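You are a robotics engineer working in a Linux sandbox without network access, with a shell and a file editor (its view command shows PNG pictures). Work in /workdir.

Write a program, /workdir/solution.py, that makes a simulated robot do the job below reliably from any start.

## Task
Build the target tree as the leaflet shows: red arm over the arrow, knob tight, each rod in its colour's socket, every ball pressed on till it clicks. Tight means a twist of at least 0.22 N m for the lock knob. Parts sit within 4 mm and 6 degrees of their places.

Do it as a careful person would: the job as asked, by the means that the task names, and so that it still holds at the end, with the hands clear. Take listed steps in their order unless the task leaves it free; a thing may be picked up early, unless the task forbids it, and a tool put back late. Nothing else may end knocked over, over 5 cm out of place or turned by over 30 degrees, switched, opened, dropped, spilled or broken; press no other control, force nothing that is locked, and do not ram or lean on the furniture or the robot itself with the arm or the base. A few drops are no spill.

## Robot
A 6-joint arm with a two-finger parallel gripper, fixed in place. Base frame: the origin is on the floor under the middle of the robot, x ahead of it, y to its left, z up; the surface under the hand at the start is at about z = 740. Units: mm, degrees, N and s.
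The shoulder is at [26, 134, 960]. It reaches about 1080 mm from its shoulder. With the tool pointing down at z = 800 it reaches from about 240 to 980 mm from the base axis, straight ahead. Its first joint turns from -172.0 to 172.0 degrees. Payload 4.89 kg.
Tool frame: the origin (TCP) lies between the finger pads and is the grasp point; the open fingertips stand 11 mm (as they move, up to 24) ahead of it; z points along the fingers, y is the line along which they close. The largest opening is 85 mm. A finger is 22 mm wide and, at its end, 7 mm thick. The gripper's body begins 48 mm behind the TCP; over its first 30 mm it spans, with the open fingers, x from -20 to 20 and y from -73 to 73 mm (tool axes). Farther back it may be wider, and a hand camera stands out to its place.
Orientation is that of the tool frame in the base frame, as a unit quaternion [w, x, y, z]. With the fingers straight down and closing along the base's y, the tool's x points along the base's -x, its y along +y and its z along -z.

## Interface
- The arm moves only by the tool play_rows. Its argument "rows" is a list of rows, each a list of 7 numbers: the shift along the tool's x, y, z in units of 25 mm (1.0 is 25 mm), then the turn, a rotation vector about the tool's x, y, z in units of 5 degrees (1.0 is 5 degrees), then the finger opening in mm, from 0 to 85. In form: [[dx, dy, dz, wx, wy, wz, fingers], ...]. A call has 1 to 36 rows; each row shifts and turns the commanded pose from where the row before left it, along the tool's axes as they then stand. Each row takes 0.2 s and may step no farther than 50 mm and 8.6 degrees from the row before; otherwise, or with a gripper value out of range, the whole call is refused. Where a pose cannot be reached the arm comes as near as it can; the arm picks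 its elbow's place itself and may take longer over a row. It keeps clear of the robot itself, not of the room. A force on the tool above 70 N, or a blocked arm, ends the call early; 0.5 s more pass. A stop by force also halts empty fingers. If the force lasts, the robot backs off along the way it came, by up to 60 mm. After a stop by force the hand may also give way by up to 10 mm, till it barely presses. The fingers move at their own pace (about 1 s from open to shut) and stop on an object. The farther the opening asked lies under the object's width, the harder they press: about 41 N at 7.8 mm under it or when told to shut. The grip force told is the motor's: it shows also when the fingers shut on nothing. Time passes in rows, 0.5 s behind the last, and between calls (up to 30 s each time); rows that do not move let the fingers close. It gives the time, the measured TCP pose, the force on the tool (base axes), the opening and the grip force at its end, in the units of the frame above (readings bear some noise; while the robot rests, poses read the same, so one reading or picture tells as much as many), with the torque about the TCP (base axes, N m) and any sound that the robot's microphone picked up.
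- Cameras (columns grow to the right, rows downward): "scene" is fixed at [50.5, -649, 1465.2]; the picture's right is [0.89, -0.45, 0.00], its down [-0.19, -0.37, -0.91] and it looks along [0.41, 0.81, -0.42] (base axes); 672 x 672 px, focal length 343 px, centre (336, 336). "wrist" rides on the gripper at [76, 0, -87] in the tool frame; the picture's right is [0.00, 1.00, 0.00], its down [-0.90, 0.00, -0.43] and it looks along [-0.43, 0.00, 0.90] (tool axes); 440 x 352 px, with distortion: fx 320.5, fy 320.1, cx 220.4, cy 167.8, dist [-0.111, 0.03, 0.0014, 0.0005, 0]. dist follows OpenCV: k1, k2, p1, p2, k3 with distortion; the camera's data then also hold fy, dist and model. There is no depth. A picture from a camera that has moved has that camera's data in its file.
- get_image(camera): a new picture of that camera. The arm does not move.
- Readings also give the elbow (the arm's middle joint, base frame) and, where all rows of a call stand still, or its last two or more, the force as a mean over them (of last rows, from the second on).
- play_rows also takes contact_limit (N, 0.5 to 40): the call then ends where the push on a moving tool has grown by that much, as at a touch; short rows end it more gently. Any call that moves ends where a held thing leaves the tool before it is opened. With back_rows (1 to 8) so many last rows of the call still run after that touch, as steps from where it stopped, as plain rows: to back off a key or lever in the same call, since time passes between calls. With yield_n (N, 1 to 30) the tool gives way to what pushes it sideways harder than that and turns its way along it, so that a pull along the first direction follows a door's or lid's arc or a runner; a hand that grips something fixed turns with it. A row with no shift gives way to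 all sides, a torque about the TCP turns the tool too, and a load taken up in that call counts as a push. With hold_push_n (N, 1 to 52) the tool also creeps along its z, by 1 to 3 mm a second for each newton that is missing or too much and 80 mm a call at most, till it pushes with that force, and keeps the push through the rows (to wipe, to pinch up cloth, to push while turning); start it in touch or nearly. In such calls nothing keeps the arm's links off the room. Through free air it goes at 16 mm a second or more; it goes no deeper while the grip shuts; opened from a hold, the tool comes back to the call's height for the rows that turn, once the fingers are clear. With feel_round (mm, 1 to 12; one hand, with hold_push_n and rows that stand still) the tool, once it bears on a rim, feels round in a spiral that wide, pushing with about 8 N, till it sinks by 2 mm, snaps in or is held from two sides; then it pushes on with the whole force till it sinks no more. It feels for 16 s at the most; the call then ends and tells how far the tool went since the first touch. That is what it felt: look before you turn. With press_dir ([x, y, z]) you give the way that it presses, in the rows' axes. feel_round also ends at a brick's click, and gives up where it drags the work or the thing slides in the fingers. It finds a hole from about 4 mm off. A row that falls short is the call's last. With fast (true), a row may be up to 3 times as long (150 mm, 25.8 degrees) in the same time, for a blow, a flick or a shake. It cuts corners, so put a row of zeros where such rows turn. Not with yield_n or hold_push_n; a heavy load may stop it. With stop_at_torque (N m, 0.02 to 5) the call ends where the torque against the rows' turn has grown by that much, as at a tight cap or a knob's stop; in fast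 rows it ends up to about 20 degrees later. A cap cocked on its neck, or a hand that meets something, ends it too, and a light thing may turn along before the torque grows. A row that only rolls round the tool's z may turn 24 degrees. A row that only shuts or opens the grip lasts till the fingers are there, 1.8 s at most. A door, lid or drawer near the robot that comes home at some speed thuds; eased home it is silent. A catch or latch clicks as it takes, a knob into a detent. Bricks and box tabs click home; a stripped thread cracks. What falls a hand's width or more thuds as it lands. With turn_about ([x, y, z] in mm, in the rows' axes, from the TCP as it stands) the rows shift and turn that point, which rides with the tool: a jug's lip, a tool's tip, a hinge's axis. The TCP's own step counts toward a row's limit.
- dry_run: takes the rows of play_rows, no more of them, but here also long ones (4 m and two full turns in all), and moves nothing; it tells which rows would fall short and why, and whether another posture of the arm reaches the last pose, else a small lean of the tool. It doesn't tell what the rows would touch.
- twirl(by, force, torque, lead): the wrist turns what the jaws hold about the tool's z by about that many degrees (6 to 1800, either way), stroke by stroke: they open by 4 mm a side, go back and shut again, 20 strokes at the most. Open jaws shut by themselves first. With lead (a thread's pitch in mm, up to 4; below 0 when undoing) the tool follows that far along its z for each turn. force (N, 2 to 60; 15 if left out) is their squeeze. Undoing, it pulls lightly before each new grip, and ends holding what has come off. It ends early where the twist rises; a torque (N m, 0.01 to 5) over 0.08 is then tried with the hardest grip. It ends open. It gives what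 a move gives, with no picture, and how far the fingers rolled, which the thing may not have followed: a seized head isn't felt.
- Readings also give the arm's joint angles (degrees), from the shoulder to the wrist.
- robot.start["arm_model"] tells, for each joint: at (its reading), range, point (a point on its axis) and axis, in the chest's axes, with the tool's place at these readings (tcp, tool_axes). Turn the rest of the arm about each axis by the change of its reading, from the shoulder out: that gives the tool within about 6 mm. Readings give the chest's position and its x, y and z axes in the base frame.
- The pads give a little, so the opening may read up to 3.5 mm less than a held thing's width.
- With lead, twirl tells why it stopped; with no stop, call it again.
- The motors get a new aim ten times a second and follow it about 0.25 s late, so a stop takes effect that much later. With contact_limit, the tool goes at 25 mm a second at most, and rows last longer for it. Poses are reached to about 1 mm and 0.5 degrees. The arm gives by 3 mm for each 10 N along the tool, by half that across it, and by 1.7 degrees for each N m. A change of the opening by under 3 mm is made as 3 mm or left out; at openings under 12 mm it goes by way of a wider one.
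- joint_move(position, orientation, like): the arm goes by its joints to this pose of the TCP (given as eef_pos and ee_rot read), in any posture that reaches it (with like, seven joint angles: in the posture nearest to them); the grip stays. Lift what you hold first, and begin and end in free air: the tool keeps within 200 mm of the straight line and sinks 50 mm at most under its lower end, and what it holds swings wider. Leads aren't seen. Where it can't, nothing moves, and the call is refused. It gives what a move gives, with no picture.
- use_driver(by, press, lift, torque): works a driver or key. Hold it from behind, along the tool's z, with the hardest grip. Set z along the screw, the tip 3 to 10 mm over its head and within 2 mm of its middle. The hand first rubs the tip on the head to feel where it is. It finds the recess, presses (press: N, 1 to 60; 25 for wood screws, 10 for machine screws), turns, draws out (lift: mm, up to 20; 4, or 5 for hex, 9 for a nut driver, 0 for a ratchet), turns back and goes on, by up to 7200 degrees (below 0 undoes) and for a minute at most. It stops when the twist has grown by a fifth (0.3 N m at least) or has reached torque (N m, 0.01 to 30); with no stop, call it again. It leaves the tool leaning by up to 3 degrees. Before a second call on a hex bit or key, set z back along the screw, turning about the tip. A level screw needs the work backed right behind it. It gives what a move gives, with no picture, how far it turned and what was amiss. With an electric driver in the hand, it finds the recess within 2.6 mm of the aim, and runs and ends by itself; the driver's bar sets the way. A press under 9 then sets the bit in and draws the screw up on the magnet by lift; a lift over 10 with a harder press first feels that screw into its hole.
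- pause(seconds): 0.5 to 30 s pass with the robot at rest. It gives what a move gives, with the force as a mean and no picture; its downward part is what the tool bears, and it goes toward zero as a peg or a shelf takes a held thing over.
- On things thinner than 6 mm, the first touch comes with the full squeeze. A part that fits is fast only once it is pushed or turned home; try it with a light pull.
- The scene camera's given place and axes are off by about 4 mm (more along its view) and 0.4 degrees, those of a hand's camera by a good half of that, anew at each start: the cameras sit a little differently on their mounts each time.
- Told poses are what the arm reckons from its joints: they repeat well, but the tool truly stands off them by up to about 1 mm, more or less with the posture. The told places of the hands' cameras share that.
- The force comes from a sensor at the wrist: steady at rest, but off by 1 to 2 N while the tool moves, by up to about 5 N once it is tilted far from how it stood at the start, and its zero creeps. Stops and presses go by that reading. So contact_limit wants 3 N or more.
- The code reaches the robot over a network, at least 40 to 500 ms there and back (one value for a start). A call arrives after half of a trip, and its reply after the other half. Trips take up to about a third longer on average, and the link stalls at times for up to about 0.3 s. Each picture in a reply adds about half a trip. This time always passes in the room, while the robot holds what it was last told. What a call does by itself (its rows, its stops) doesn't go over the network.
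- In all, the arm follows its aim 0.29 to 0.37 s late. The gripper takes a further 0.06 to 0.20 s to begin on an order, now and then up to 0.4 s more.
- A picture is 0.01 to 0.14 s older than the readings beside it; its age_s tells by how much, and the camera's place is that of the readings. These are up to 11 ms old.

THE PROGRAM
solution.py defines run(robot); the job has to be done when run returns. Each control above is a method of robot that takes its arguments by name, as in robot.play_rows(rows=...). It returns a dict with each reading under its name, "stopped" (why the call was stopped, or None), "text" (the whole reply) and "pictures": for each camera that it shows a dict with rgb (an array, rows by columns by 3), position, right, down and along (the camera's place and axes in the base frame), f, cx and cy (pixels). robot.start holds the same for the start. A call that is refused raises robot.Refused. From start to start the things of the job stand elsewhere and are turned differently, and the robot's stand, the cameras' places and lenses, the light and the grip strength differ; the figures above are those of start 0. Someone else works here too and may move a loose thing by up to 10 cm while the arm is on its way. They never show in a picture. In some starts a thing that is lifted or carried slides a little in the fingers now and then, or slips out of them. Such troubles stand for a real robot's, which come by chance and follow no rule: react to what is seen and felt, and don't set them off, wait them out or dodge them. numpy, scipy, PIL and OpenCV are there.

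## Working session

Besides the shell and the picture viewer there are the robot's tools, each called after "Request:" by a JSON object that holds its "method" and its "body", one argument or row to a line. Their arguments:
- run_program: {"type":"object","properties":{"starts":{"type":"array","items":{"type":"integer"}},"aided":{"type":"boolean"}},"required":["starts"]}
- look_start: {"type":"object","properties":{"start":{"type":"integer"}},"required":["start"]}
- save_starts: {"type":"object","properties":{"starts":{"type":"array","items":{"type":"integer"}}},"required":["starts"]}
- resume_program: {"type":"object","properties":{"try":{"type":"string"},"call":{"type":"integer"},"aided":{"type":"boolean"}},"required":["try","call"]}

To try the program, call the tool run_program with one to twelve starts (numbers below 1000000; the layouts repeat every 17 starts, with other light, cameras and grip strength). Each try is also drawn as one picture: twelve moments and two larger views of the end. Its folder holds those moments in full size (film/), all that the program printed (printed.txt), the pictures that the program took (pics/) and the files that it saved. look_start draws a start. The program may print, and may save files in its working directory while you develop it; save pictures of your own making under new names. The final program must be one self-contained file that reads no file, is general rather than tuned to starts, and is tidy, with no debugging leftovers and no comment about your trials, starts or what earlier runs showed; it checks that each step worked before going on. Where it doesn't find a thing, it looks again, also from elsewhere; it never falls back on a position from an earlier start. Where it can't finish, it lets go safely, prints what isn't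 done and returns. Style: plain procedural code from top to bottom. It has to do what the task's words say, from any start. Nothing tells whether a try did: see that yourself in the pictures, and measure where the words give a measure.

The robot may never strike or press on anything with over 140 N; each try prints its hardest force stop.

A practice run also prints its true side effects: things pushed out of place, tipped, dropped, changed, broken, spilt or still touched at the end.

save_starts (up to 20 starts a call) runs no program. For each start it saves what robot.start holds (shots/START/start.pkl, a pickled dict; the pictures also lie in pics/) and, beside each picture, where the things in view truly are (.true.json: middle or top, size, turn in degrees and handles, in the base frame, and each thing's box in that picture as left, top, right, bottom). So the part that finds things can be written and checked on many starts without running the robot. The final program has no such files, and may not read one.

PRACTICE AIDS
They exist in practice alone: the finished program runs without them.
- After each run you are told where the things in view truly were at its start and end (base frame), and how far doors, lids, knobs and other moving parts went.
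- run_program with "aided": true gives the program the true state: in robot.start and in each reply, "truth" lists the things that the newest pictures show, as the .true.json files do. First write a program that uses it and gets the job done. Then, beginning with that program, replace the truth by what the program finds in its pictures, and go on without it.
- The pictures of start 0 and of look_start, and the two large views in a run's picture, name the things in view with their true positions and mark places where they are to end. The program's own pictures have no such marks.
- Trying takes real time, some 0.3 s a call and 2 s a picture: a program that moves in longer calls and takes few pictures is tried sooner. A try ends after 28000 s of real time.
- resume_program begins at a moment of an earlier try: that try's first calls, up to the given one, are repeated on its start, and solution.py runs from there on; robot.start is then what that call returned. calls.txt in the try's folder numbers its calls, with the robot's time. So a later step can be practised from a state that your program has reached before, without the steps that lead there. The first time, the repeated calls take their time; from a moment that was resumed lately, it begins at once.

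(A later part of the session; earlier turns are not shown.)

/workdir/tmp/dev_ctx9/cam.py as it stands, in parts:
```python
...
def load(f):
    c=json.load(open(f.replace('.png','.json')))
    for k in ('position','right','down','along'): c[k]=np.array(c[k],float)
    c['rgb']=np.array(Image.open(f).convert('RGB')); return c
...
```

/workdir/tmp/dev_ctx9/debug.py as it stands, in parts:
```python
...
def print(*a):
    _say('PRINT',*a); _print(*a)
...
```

```bash
cd /workdir && sed -n 1120,1547p solution.py
```

```text
    elif part is not S.hub:
        frame = frame @ turn(0, 0, heading(frame[2, :2]))       # with its y level
    for cost, height, lean, pinch, opening in grasp_options(part, seat):
        if cost >= best:
            break
        hold = shift(0, 0, height) @ turn(180, 0, 0) @ turn(0, lean, 0) @ inverse(shift(*pinch))
        tools = frame @ SPINS @ hold
        closing = shift(0, 0, max(fingertip(part.widths[-1]) - fingertip(opening) - 1, 0))      # the tips come forward
        costs = cost + hold_costs(tools @ closing, part.pose, opening, solids_but())
        if part.leeway:
            costs += hold_costs(tools @ closing, part.pose, opening + 2 * part.leeway, solids_but())
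        if any_side:        # best across its axis and from its top, so that it can be stood up
            costs += 100 * abs(tools[:, :3, 1] @ axis) + angle_between(tools[:, :3, 2], -axis) + 20 * (abs(lean) > 50)
        if seat and costs.min() < best:
            costs += seat_costs(part, seat, hold) if seat is S.hub.seat else seat_costs(part, seat, hold).min()
        if costs.min() < best:
            best, hold = costs.min(), inverse(part.pose) @ tools[costs.argmin()]
            grasp = SimpleNamespace(hold=hold, height=height, pinch=pinch, opening=opening,
                                    widest=opening - 3 if any_side else part.widths[-1] + 1.5)
    return grasp


def grip(part, grasp):
    """Closes the fingers on a part, making sure from above and from close by that it is there."""
    def tool(back):
        return backed_off(part.pose @ grasp.hold, part.pose, back)

    S.opening = float(grasp.opening)
    travel(tool(HOVER))
    views = []
    for reaches in ((8, 5, 3, 2, 1.5), (5, 3, 2, 1.5)):
        views.append(look())
        share = fit([part], views, shift(*(part.pose @ (0, 0, grasp.height, 1))[:3]), (3, 3, 0, 0, 0, 3), reaches)[0]
        if not shows(part, views[-1], share):
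            raise Trouble(f"the {part.name} is not where it was seen")
        if len(views) == 1:
            straight(tool(HOVER - 8))
        if not straight(tool(0), contact_limit=8) and length(step_between(S.tool, tool(0))[:3]) > 2.5:
            part.leeway += 4
            raise Trouble(f"the hand touched something on its way to the {part.name}")
    if not part.widths[0] - 3.5 < set_fingers(0) < grasp.widest:
        set_fingers(grasp.opening)
        S.spilt = True
        raise Trouble(f"the fingers did not get the {part.name} properly")
    S.held, S.pinch, part.clicked, part.leeway = part, grasp.pinch, False, 0
    seen = inverse(S.tool) @ part.pose      # the fingers have drawn it from there to their middle
    part.in_hand = part.as_gripped = shift(0, -(seen @ (0, 0, grasp.height, 1))[1], 0) @ seen


def pick(part, grasp):
    grip(part, grasp)
    if engaged(part, part.seat):
        return
    if not straight(backed_off(S.tool, part.pose, 40), stride=10, contact_limit=12):
        release(part, UP)
        raise Trouble(f"the {part.name} does not come free")


def pushes(part):
    """Level shifts that take a part past nothing to where there is more room, the best first."""
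    spheres, others = filling(solids_of([part])), solids_but(part)
    steps, found = np.arange(0, 151, 15.0), []
    for angle in heading(part.pose[:3, 2]) + np.arange(0, 360, 90 if part.kind == "rod" else 20):
        shifts = np.outer(steps, turn(0, 0, angle)[:3, 0])
        gaps = np.array([(distances(spheres[:, :3] + offset, others, S.boxes[1:]) - spheres[:, 3]).min()
                         for offset in shifts])
        middles = spheres[:, :3].mean(0) + shifts
        free = np.logical_and.accumulate(gaps > min(gaps[0], 0) - 2.5) & (from_edge(middles) > 60)
        headroom = distances(middles + 110 * UP, others, S.boxes[1:])
        room = np.minimum(gaps, 25) + np.minimum(headroom, 110) / 2 - steps / 20
        found += [(gain, offset) for gain, offset in zip((room - room[0])[free][2:], shifts[free][2:]) if gain > 3]
    return [offset for _, offset in sorted(found, key=lambda pair: -pair[0])]


def plan_nudge(part):
    """The tool's pose behind the part, and the shift, for a push with the shut fingers that there is room for."""
    own, hand = solids_of([part]), hand_spheres(0)
    spheres = filling(own)
    holds = np.array([turn(0, 0, way) @ turn(0, tilt, 0) @ turn(180, 0, 0) @ spin @ shift(0, 0, -fingertip(0))
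                      for tilt in (0, 10, 20, 32, 45) for way in range(0, 360, 30 if tilt else 360)
                      for spin in SPINS[::3]])
    holds[:, 2, 3] -= (apply(holds, hand[:, :3])[..., 2] - hand[:, 3]).min(1)
    height = max((spheres[:, 2] - spheres[:, 3]).min(), TABLE_HEIGHT) + 2
    for aside, offset in product((0, 4, -4, 7, -7), pushes(part)):
        way = unit(offset)
        line = spheres[:, :3].mean(0) + aside * np.cross(UP, way) - np.outer(np.arange(100), way)
        tools, offset = shift(*line[(distances(line, own, []) > 16).argmax(), :2], height) @ holds, offset + 8 * way
        costs = 10 * (tools[:, 2, 2] - abs(tools[:, :3, 1] @ way))      # best upright, with a finger's flat back ahead
        for share in (0, 1, 0.5, 0.25, 0.75):
            left, solids = costs < np.inf, solids_but(part) if share else solids_but()
            costs[left] += hold_costs(shift(*share * offset) @ tools[left], None, 0, solids) / 4
        if costs.min() < np.inf:
            return tools[costs.argmin()], offset
    raise Trouble(f"the {part.name} cannot be gripped or pushed where it is")


def nudge(part):
    """Pushes a part that is hemmed in slowly out into the open."""
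    tool, offset = plan_nudge(part)
    S.opening, S.spilt = 0.0, True
    travel(tool @ shift(0, 0, -HOVER))
    if straight(tool, contact_limit=6) or length(step_between(S.tool, tool)[:3]) < 2.5:
        straight(shift(*offset) @ tool, stride=5, contact_limit=6)
        part.pose, part.leeway = shift(*S.tool[:3, 3] - tool[:3, 3]) @ part.pose, 0
    straight(S.tool @ shift(0, 0, -HOVER), stride=10)


def take(part):
    """Gets the part into the hand, fit for mounting. One that lies badly for that is first stood up, or moved."""
    for _ in range(5):
        if S.spilt and not examine(part, (part.pose @ (*part.marks[0][1], 1))[:3]):
            raise Trouble(f"the {part.name} is not where it was seen")
        if grasp := plan_grasp(part, part.seat):
            pick(part, grasp)
            return
        hole = free_hole(part)
        if grasp := hole and plan_grasp(part, hole) or plan_grasp(part, None):
            pick(part, grasp)
            put_down(part)
        else:
            nudge(part)
    raise Trouble(f"the {part.name} cannot be gripped where it is")


# ---------------------------------------------------------------- setting down

def height_over(part, seat):
    return (inverse(place_of(seat)) @ part.pose)[2, 3]


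def engaged(part, seat):
    """Whether the part has got past the rim of its seat."""
    off = step_between(place_of(seat), part.pose)
    return length(off[:2]) < 6 and off[2] < seat.depth - {"knob": 1.5, "ball": 3.5}.get(part.kind, 6)


def line_up(part, seat):
    """Brings the held part just over a seat, measuring both in the same pictures; gives its pose when seated."""
    costs = seat_costs(part, seat, inverse(part.in_hand))
    spin = np.eye(4) if seat is S.hub.seat else SPINS[costs.argmin()]
    if costs.min() == np.inf:
        raise Trouble(f"there is no room to set the {part.name} down as it is held")

    def hover(gap):
        return place_of(seat) @ spin @ shift(0, 0, seat.depth + gap) @ inverse(part.in_hand)

    travel(hover(35))
    for count in range(5):
        view = look()
        follow_held(view)
        follow_carrier(seat, view)
        off = step_between(hover(6) @ part.in_hand, part.pose)
        if count and length(off[:2]) < 0.8 and length(off[3:5]) < 1.5:
            break
        if not straight(hover(6), contact_limit=8):
            draw_back(place_of(seat), 20)
            raise Trouble(f"the {part.name} touched something on its way to its seat")
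    return place_of(seat) @ spin


def lower(part, seat):
    """Lowers the part along the seat's axis till it touches."""
    straight(shift(*-(height_over(part, seat) + 6) * place_of(seat)[:3, 2]) @ S.tool, stride=2, contact_limit=4)


def draw_back(place, distance):
    straight(shift(*distance * place[:3, 2]) @ S.tool, stride=10)


def engage(part, seat):
    """Sets the held part on its post or stud, or into its hole."""
    for attempt in range(3):
        seated = line_up(part, seat)
        straight(seated @ shift(0, 0, -4) @ inverse(part.in_hand), stride=2, contact_limit=4)
        if not engaged(part, seat):
            press(-seated[:3, 2], 6, 6)
        if not engaged(part, seat) and attempt:
            press(-seated[:3, 2], 8, 4, feel_round=3)
        if engaged(part, seat):
            return
        draw_back(seated, 15)
    raise Trouble(f"the {part.name} did not find its seat")


def wiggle(seat):
    """Circles and turns the held part a little while pressing it lightly onto its seat."""
    place, angles = place_of(seat), np.linspace(0, 4 * np.pi, 21)
    poses = [place @ twist((radius * np.cos(a), radius * np.sin(a), 0, 0, 0, 2 * np.sin(a / 2)))
             @ inverse(place) @ S.tool for a, radius in zip(angles, 1.3 * np.sin(angles / 4))]
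    play([step_between(a, b) for a, b in zip(poses, poses[1:])], hold_push_n=5,
         press_dir=(-place[:3, 2] @ S.tool[:3, :3]).tolist())


def push_home(part, seat):
    """Pushes a hub or a rod down as far as it goes, gently; tells if that is home."""
    for _ in range(5):
        if height_over(part, seat) > 2:
            lower(part, seat)
        before = height_over(part, seat)
        press(-place_of(seat)[:3, 2], 8, 6)
        height = height_over(part, seat)
        if height < 2 or before - 1 < height < 6:
            return True
        if before - 1 < height:
            wiggle(seat)
    return False


def square_up(hub):
    """Turns the seated hub to the middle of the play that its key has, right over the arrow."""
    follow_held(look())
    off = step_between(place_of(hub.seat), hub.pose)[5]
    if abs(off) > 1:
        straight(hub.pose @ turn(0, 0, -off) @ inverse(hub.in_hand), stop_at_torque=0.3)


def click_home(ball):
    """Presses a ball harder and harder till it clicks; tells if it did."""
    for force in (12, 18, 26, 34):
        if not ball.clicked:
            press(-place_of(ball.seat)[:3, 2], force, 8)
    return ball.clicked


def release(part, away):
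    """Takes the push off and opens the fingers."""
    press(-away, 1.5, 6)
    S.held = None
    set_fingers(max(part.widths[-1], S.reading["opening"]) + 10)


def clear_spot(part):
    """A spot with much room round it, close to the part, in easy reach and far from the tree and the table's edge."""
    x, y = S.table_size / 2 - 90
    grid = np.array(list(product(np.arange(-x, x, 25), np.arange(-y, y, 25), [0])))
    points = apply(S.table, grid)
    room = np.minimum(distances(points + 30 * UP, solids_but(part), S.boxes[1:]), 110)
    costs = (length(points - part.pose[:3, 3]) / 6 - room + 1e3 * (room < 20)
             + np.maximum(300 - length(points - S.foot.pose[:3, 3]), 0) / 2
             + np.maximum(abs(reach_of(points) - 560) - 110, 0) / 1.5
             + np.maximum(abs(grid[:, :2]) - S.table_size / 2 + 220, 0).sum(1) / 4)
    return shift(*points[costs.argmin()])


def free_hole(part):
    """For a rod, a seat in the holder."""
    if part.kind != "rod" or S.holder.pose is None:
        return None
    holes = np.array([(x, 0, part.stands_at) for x in HOLES])
    room = distances(apply(S.holder.pose, holes) + 30 * UP, solids_but(part), [])
    return new_seat(S.holder, shift(*holes[room.argmax()]), PIN_LENGTH)


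def over_clear_spot(part):
    """The tool's pose that sets the held part on a clear spot of the table: a rod flat, others as upright as may be."""
    spot, slant = clear_spot(part), 90 * (part.kind == "rod")
    pitches = [turn(180, 0, 0) @ turn(0, angle, 0) for angle in range(-80, 81, 5)]
    for tool in sorted(pitches, key=lambda tool: abs(angle_between((tool @ part.in_hand)[:3, 2], UP) - slant)):
        solids = placed(part.model, tool @ part.in_hand)
        lows = solids[:, 2] - solids[:, 7] * abs(solids[:, 5]) - solids[:, 6] * np.sqrt(abs(1 - solids[:, 5] ** 2))
        tools = spot @ SPINS @ inverse(shift(*solids[:, :2].mean(0), lows.min() - 1)) @ tool
        costs = hold_costs(tools, spot, part.widths[-1] + 10, solids_but(part))
        if costs.min() < np.inf:
            break
    toward_robot = -(tools @ part.in_hand)[:, :3, 2] @ outward(spot[:3, 3])      # its top, for the next grasp
    return tools[(costs - 10 * toward_robot).argmin()]


def put_down(part):
    """Stands a held rod in the holder, if it can go there. Else it sets the held part on the table."""
    hole = free_hole(part)
    if hole and seat_costs(part, hole, inverse(part.in_hand)).min() < np.inf:
        engage(part, hole)
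        push_home(part, hole)
    else:
        travel(shift(0, 0, 25) @ over_clear_spot(part))
        straight(shift(0, 0, -40) @ S.tool, stride=3, contact_limit=4)
    release(part, UP)
    S.spilt = True
    draw_back(np.eye(4), 60)


def let_down():
    """Lowers a part that has slipped but still hangs in the fingers by its end, and lets it go."""
    tools = np.array([shift(0, 0, -drop) @ S.tool for drop in range(0, 300, 10)])
    roomy = np.logical_and.accumulate(clearance(tools, hand_spheres(20), solids_but()) > 5)
    straight(tools[max(roomy.sum() - 1, 0)], stride=3, contact_limit=4)
    set_fingers(S.reading["opening"] + 12)


# ---------------------------------------------------------------- mounting

def tighten(knob):
    """Turns the knob onto its thread while pushing lightly, then twirls it tight."""
    room, down = min(160 - posture(S.tool[None]).roll[0], 280), -knob.in_hand[:3, 2]
    play([np.r_[0, 0, 0, 8 * down]] * int(room / 8), hold_push_n=6, press_dir=down.tolist(),
         turn_about=knob.in_hand[:3, 3].tolist(), stop_at_torque=KNOB_TORQUE)
    height = TABLE_HEIGHT + POST_TOP - 4 + knob.grips[0] + fingertip(knob.widths[0]) - knob.bite
    release(knob, UP)
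    straight(pose_at(np.r_[S.foot.pose[:2, 3], height][None], -UP[None], posture(S.tool[None]).roll)[0])
    for _ in range(4):
        reply = note(S.robot.twirl(by=1440, force=15, lead=1.25, torque=KNOB_TORQUE))
        if reply["stopped"]:
            break
    S.opening = reply["opening"]
    if "twist" not in (reply["stopped"] or ""):
        knob.pose, S.spilt = None, True
        raise Trouble("the knob did not get tight")


def in_place(part, view):
    """Whether a picture shows a mounted part on its seat. If so, it is placed by that picture."""
    known = part.pose
    spread = {"hub": (0.3, 0.3, 0.3, 0, 0, 3), "rod": (0, 0, 1, 0.5, 0.5, 0)}.get(part.kind, (0.3, 0.3, 1, 0, 0, 0))
    share = fit([part], [view], known @ shift(0, 0, 10), spread)[0]
    off = step_between(place_of(part.seat), part.pose)
    if shows(part, view, share) and length(off[:3]) < 3 and (part is not S.hub or abs(off[5]) < 5):
        part.pose = part.pose @ shift(0, 0, -off[2])
        return True
    part.pose = known
    return False


def inspect(parts):
    """Looks at the tree from several sides till each of these parts has been seen in its place."""
    for height in (130, 190):
        for view in look_round(S.foot.pose[:3, 3] + 100 * UP, height):
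            follow_carrier(S.hub.seat, view)
            parts = [part for part in parts if not in_place(part, view)]
        if not parts:
            return
    for part in parts:
        part.built, part.pose, S.spilt = False, None, True
    raise Trouble("not seen on the tree: " + ", ".join(part.name for part in parts))


def mount(part):
    seat = part.seat
    if not engaged(part, seat):
        engage(part, seat)
    if part.kind == "knob":
        tighten(part)
    else:
        if not (click_home(part) if part.kind == "ball" else push_home(part, seat)):
            draw_back(place_of(seat), seat.depth + 15)
            raise Trouble(f"the {part.name} did not go home")
        if part is S.hub:
            square_up(part)
        release(part, place_of(seat)[:3, 2])
    part.pose, part.built = place_of(seat), True
    draw_back(part.pose, 60)
    if part.kind == "rod":      # its weight leans it outward in its socket
        part.pose = part.pose @ shift(0, 0, 10) @ turn(0, 1, 0) @ shift(0, 0, -10)
    view = look()
    follow_carrier(seat, view)
    if not in_place(part, view):
        inspect([part])


# ---------------------------------------------------------------- the job

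def begin(robot):
    vars(S).clear()
    S.robot, S.held, S.opening, S.gain, S.hand_eye = robot, None, 85.0, None, np.eye(4)
    S.table, S.calibrated, S.spilt, S.done = None, False, False, False
    S.shoulder = np.add(robot.start["chest position"], robot.start["arm_model"]["point"][0])
    note(robot.start)
    new_parts()


def succeeds(step, *arguments):
    """Does a step. If it fails, says why and lifts the hand off whatever it is at."""
    try:
        step(*arguments)
        return True
    except (Trouble, S.robot.Refused) as trouble:
        print(trouble)
    try:
        if not S.held and S.opening == 0 and set_fingers(0) > 3:
            let_down()
        straight(shift(0, 0, 40) @ S.tool, stride=8, contact_limit=15)
    except (Trouble, S.robot.Refused) as trouble:
        print(trouble)
    return False


def advance(failures):
    """Does the next step of the leaflet, or the last look. After a failure, it first looks where things are now."""
    if S.table is None:
        straight(shift(0, 0, max(TABLE_HEIGHT + SURVEY_HEIGHT - S.tool[2, 3], 0)) @ S.tool, stride=40)
        find_table(S.robot.get_image(camera="scene")["pictures"]["scene"])
        S.boxes = room_boxes()
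    due = [part for part in S.parts if not part.built]
    if not due:
        if failures:
            find_tree(survey(failures))
        inspect([part for part in S.parts if part.kind == "ball"])      # they rest on all the other parts
        S.done = True
        return
    part, rods = S.held or due[0], [part for part in due if part.kind == "rod"]
    if part.kind == "rod" and not S.held:       # they may go on in any order, so a troublesome one can wait
        part = rods[failures // 2 % len(rods)]
    if S.held and failures % 2:
        find_tree(look_round(S.foot.pose[:3, 3], 260) if failures < 3 else survey(failures))
        if not S.hub.built:
            measure_foot(failures)
    else:
        if S.held:
            put_down(part)
        if failures or part.pose is None:
            locate(part, failures)
        take(part)
    mount(part)


def run(robot):
    begin(robot)
    failures, most = 0, len(tree())
    while not S.done and failures < ATTEMPTS:
        succeeds(advance, failures)
        failures = 0 if len(tree()) > most else failures + 1
        most = max(most, len(tree()))
    for _ in range(2):
        if S.held and not succeeds(put_down, S.held):
            S.holder.pose = None
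    succeeds(straight, shift(0, 0, 60) @ S.tool)
    if not S.done:
        print("Not done:", ", ".join(part.name for part in S.parts if not part.built) or "the last look at the tree")
```

View /workdir/runs/031_start151/film.png

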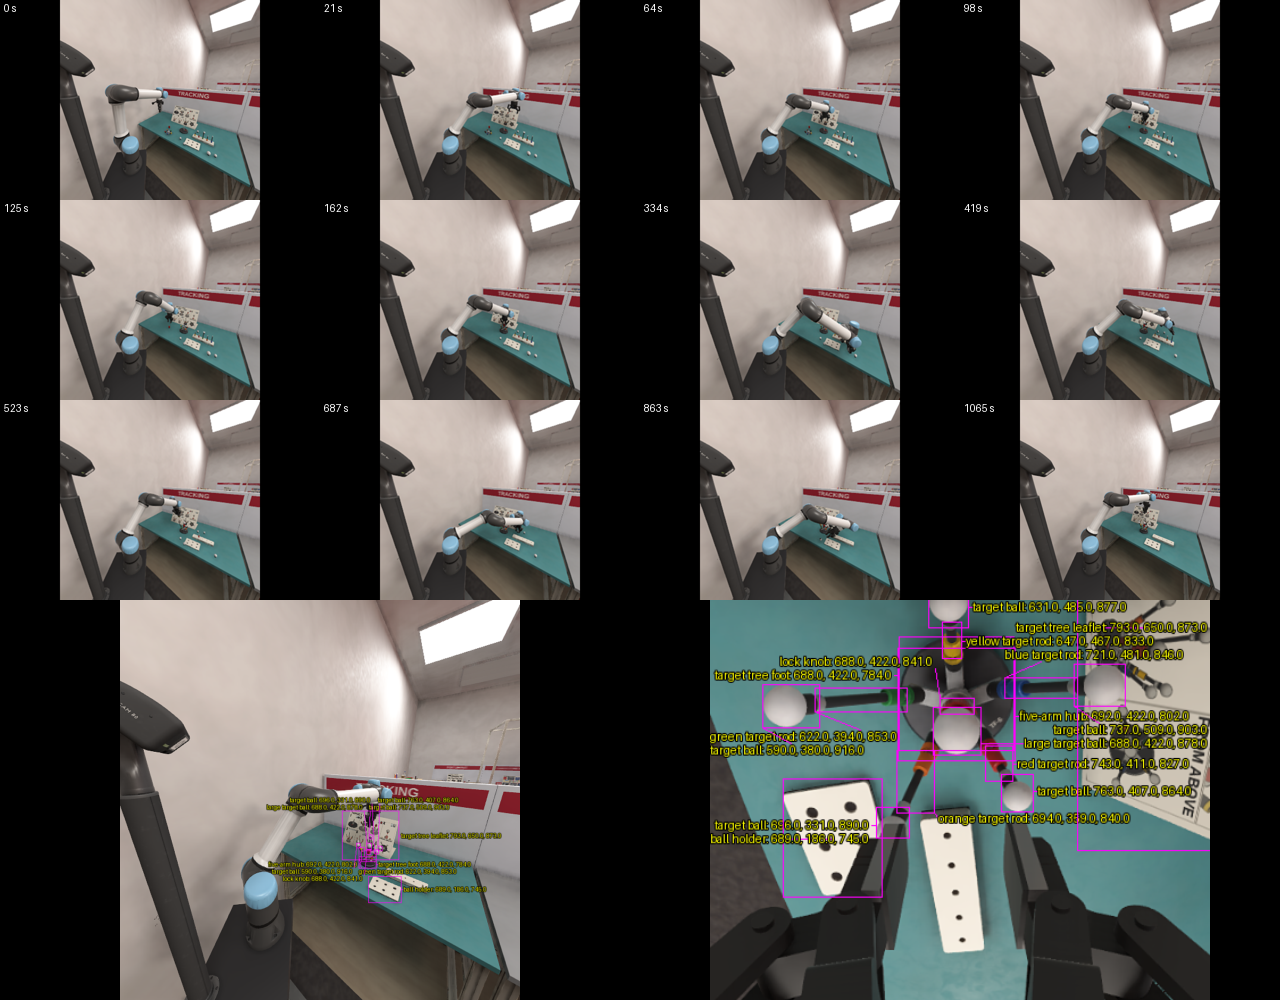

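```bash
cd /workdir && ls runs/031_start151/film | head -20; ls shots | tr '\n' ' '; echo; python3 - <<'E'
import json,glob
for s in sorted(glob.glob('shots/*'),key=lambda p:int(p.split('/')[1])):
    n=int(s.split('/')[1])
    if n%17!=151%17: continue
    for f in glob.glob(s+'/pics/*.true.json')+glob.glob(s+'/*.true.json'):
        d=json.load(open(f))
        L=d if isinstance(d,list) else d.get('things',d)
        for t in L:
            if 'holder' in json.dumps(t): print(n,f,json.dumps(t)[:200])
E
python3 - <<'E'
from PIL import Image, ImageDraw
import glob
W=Image.new('RGB',(4*420,3*336))
for i,n in enumerate(range(141,153)):
    p=sorted(glob.glob(f'/workdir/runs/031_start{n}/pics/*wrist.png'))[-1]
    im=Image.open(p).convert('RGB').resize((420,336))
    ImageDraw.Draw(im).text((5,5),str(n),fill=(255,255,0))
    W.paste(im,((i%4)*420,(i//4)*336))
W.save('/workdir/tmp/end031.png')
E
cmp solution.py runs/031_start152/solution.py && echo same
```

```text
00_0s.png
01_21s.png
02_64s.png
03_98s.png
04_125s.png
05_162s.png
06_334s.png
07_419s.png
08_523s.png
09_687s.png
10_863s.png
11_1065s.png
0 1 10 11 12 13 14 15 16 2 3 4 5 6 7 8 9 
15 shots/15/pics/000_wrist.true.json {"name": "ball holder", "centre": [689.0, 186.0, 745.0], "size": [160.0, 110.0, 10.0], "yaw": -43.0, "tilt": 0, "foot_top_z": [740.0, 750.0], "box": [262, 132, 413, 259]}
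15 shots/15/pics/000_wrist.true.json {"name": "rod holder", "centre": [844.0, 222.0, 752.0], "size": [230.0, 60.0, 24.0], "yaw": -45.0, "tilt": 0, "foot_top_z": [740.0, 764.0], "box": [271, 229, 427, 343]}
15 shots/15/pics/000_scene.true.json {"name": "ball holder", "centre": [689.0, 186.0, 745.0], "size": [160.0, 110.0, 10.0], "yaw": -43.0, "tilt": 0, "foot_top_z": [740.0, 750.0], "box": [396, 323, 448, 363]}
15 shots/15/pics/000_scene.true.json {"name": "rod holder", "centre": [844.0, 222.0, 752.0], "size": [230.0, 60.0, 24.0], "yaw": -45.0, "tilt": 0, "foot_top_z": [740.0, 764.0], "box": [377, 297, 424, 333]}
same
```

View /workdir/tmp/end031.png

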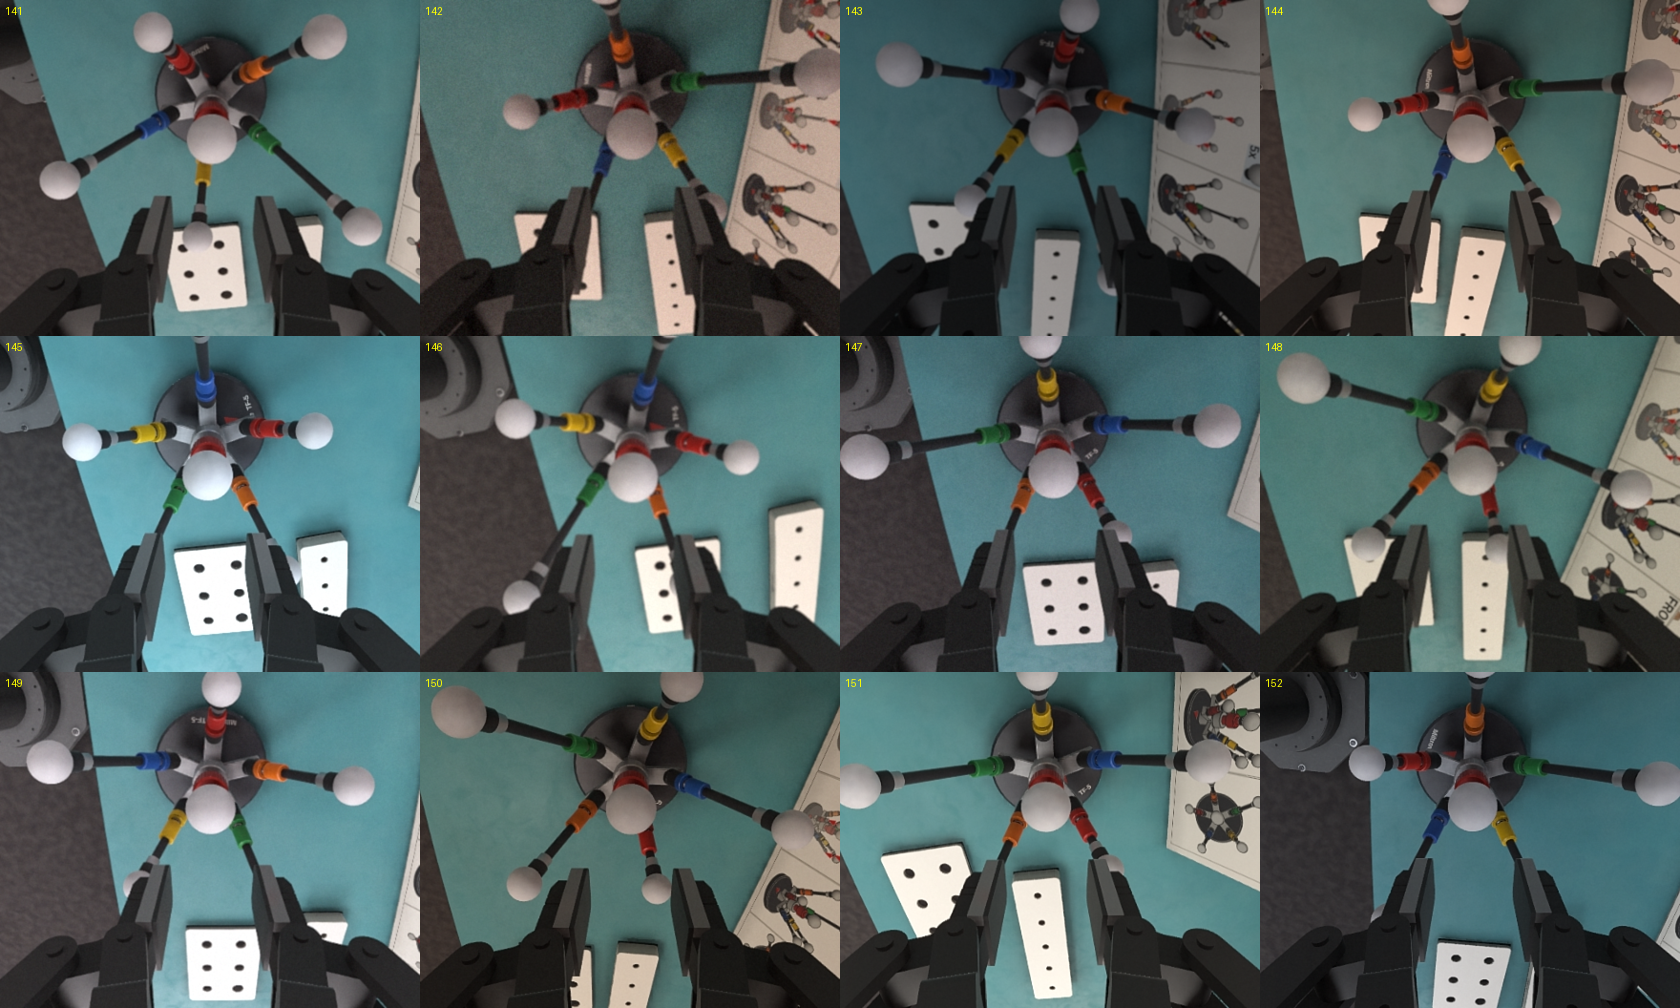

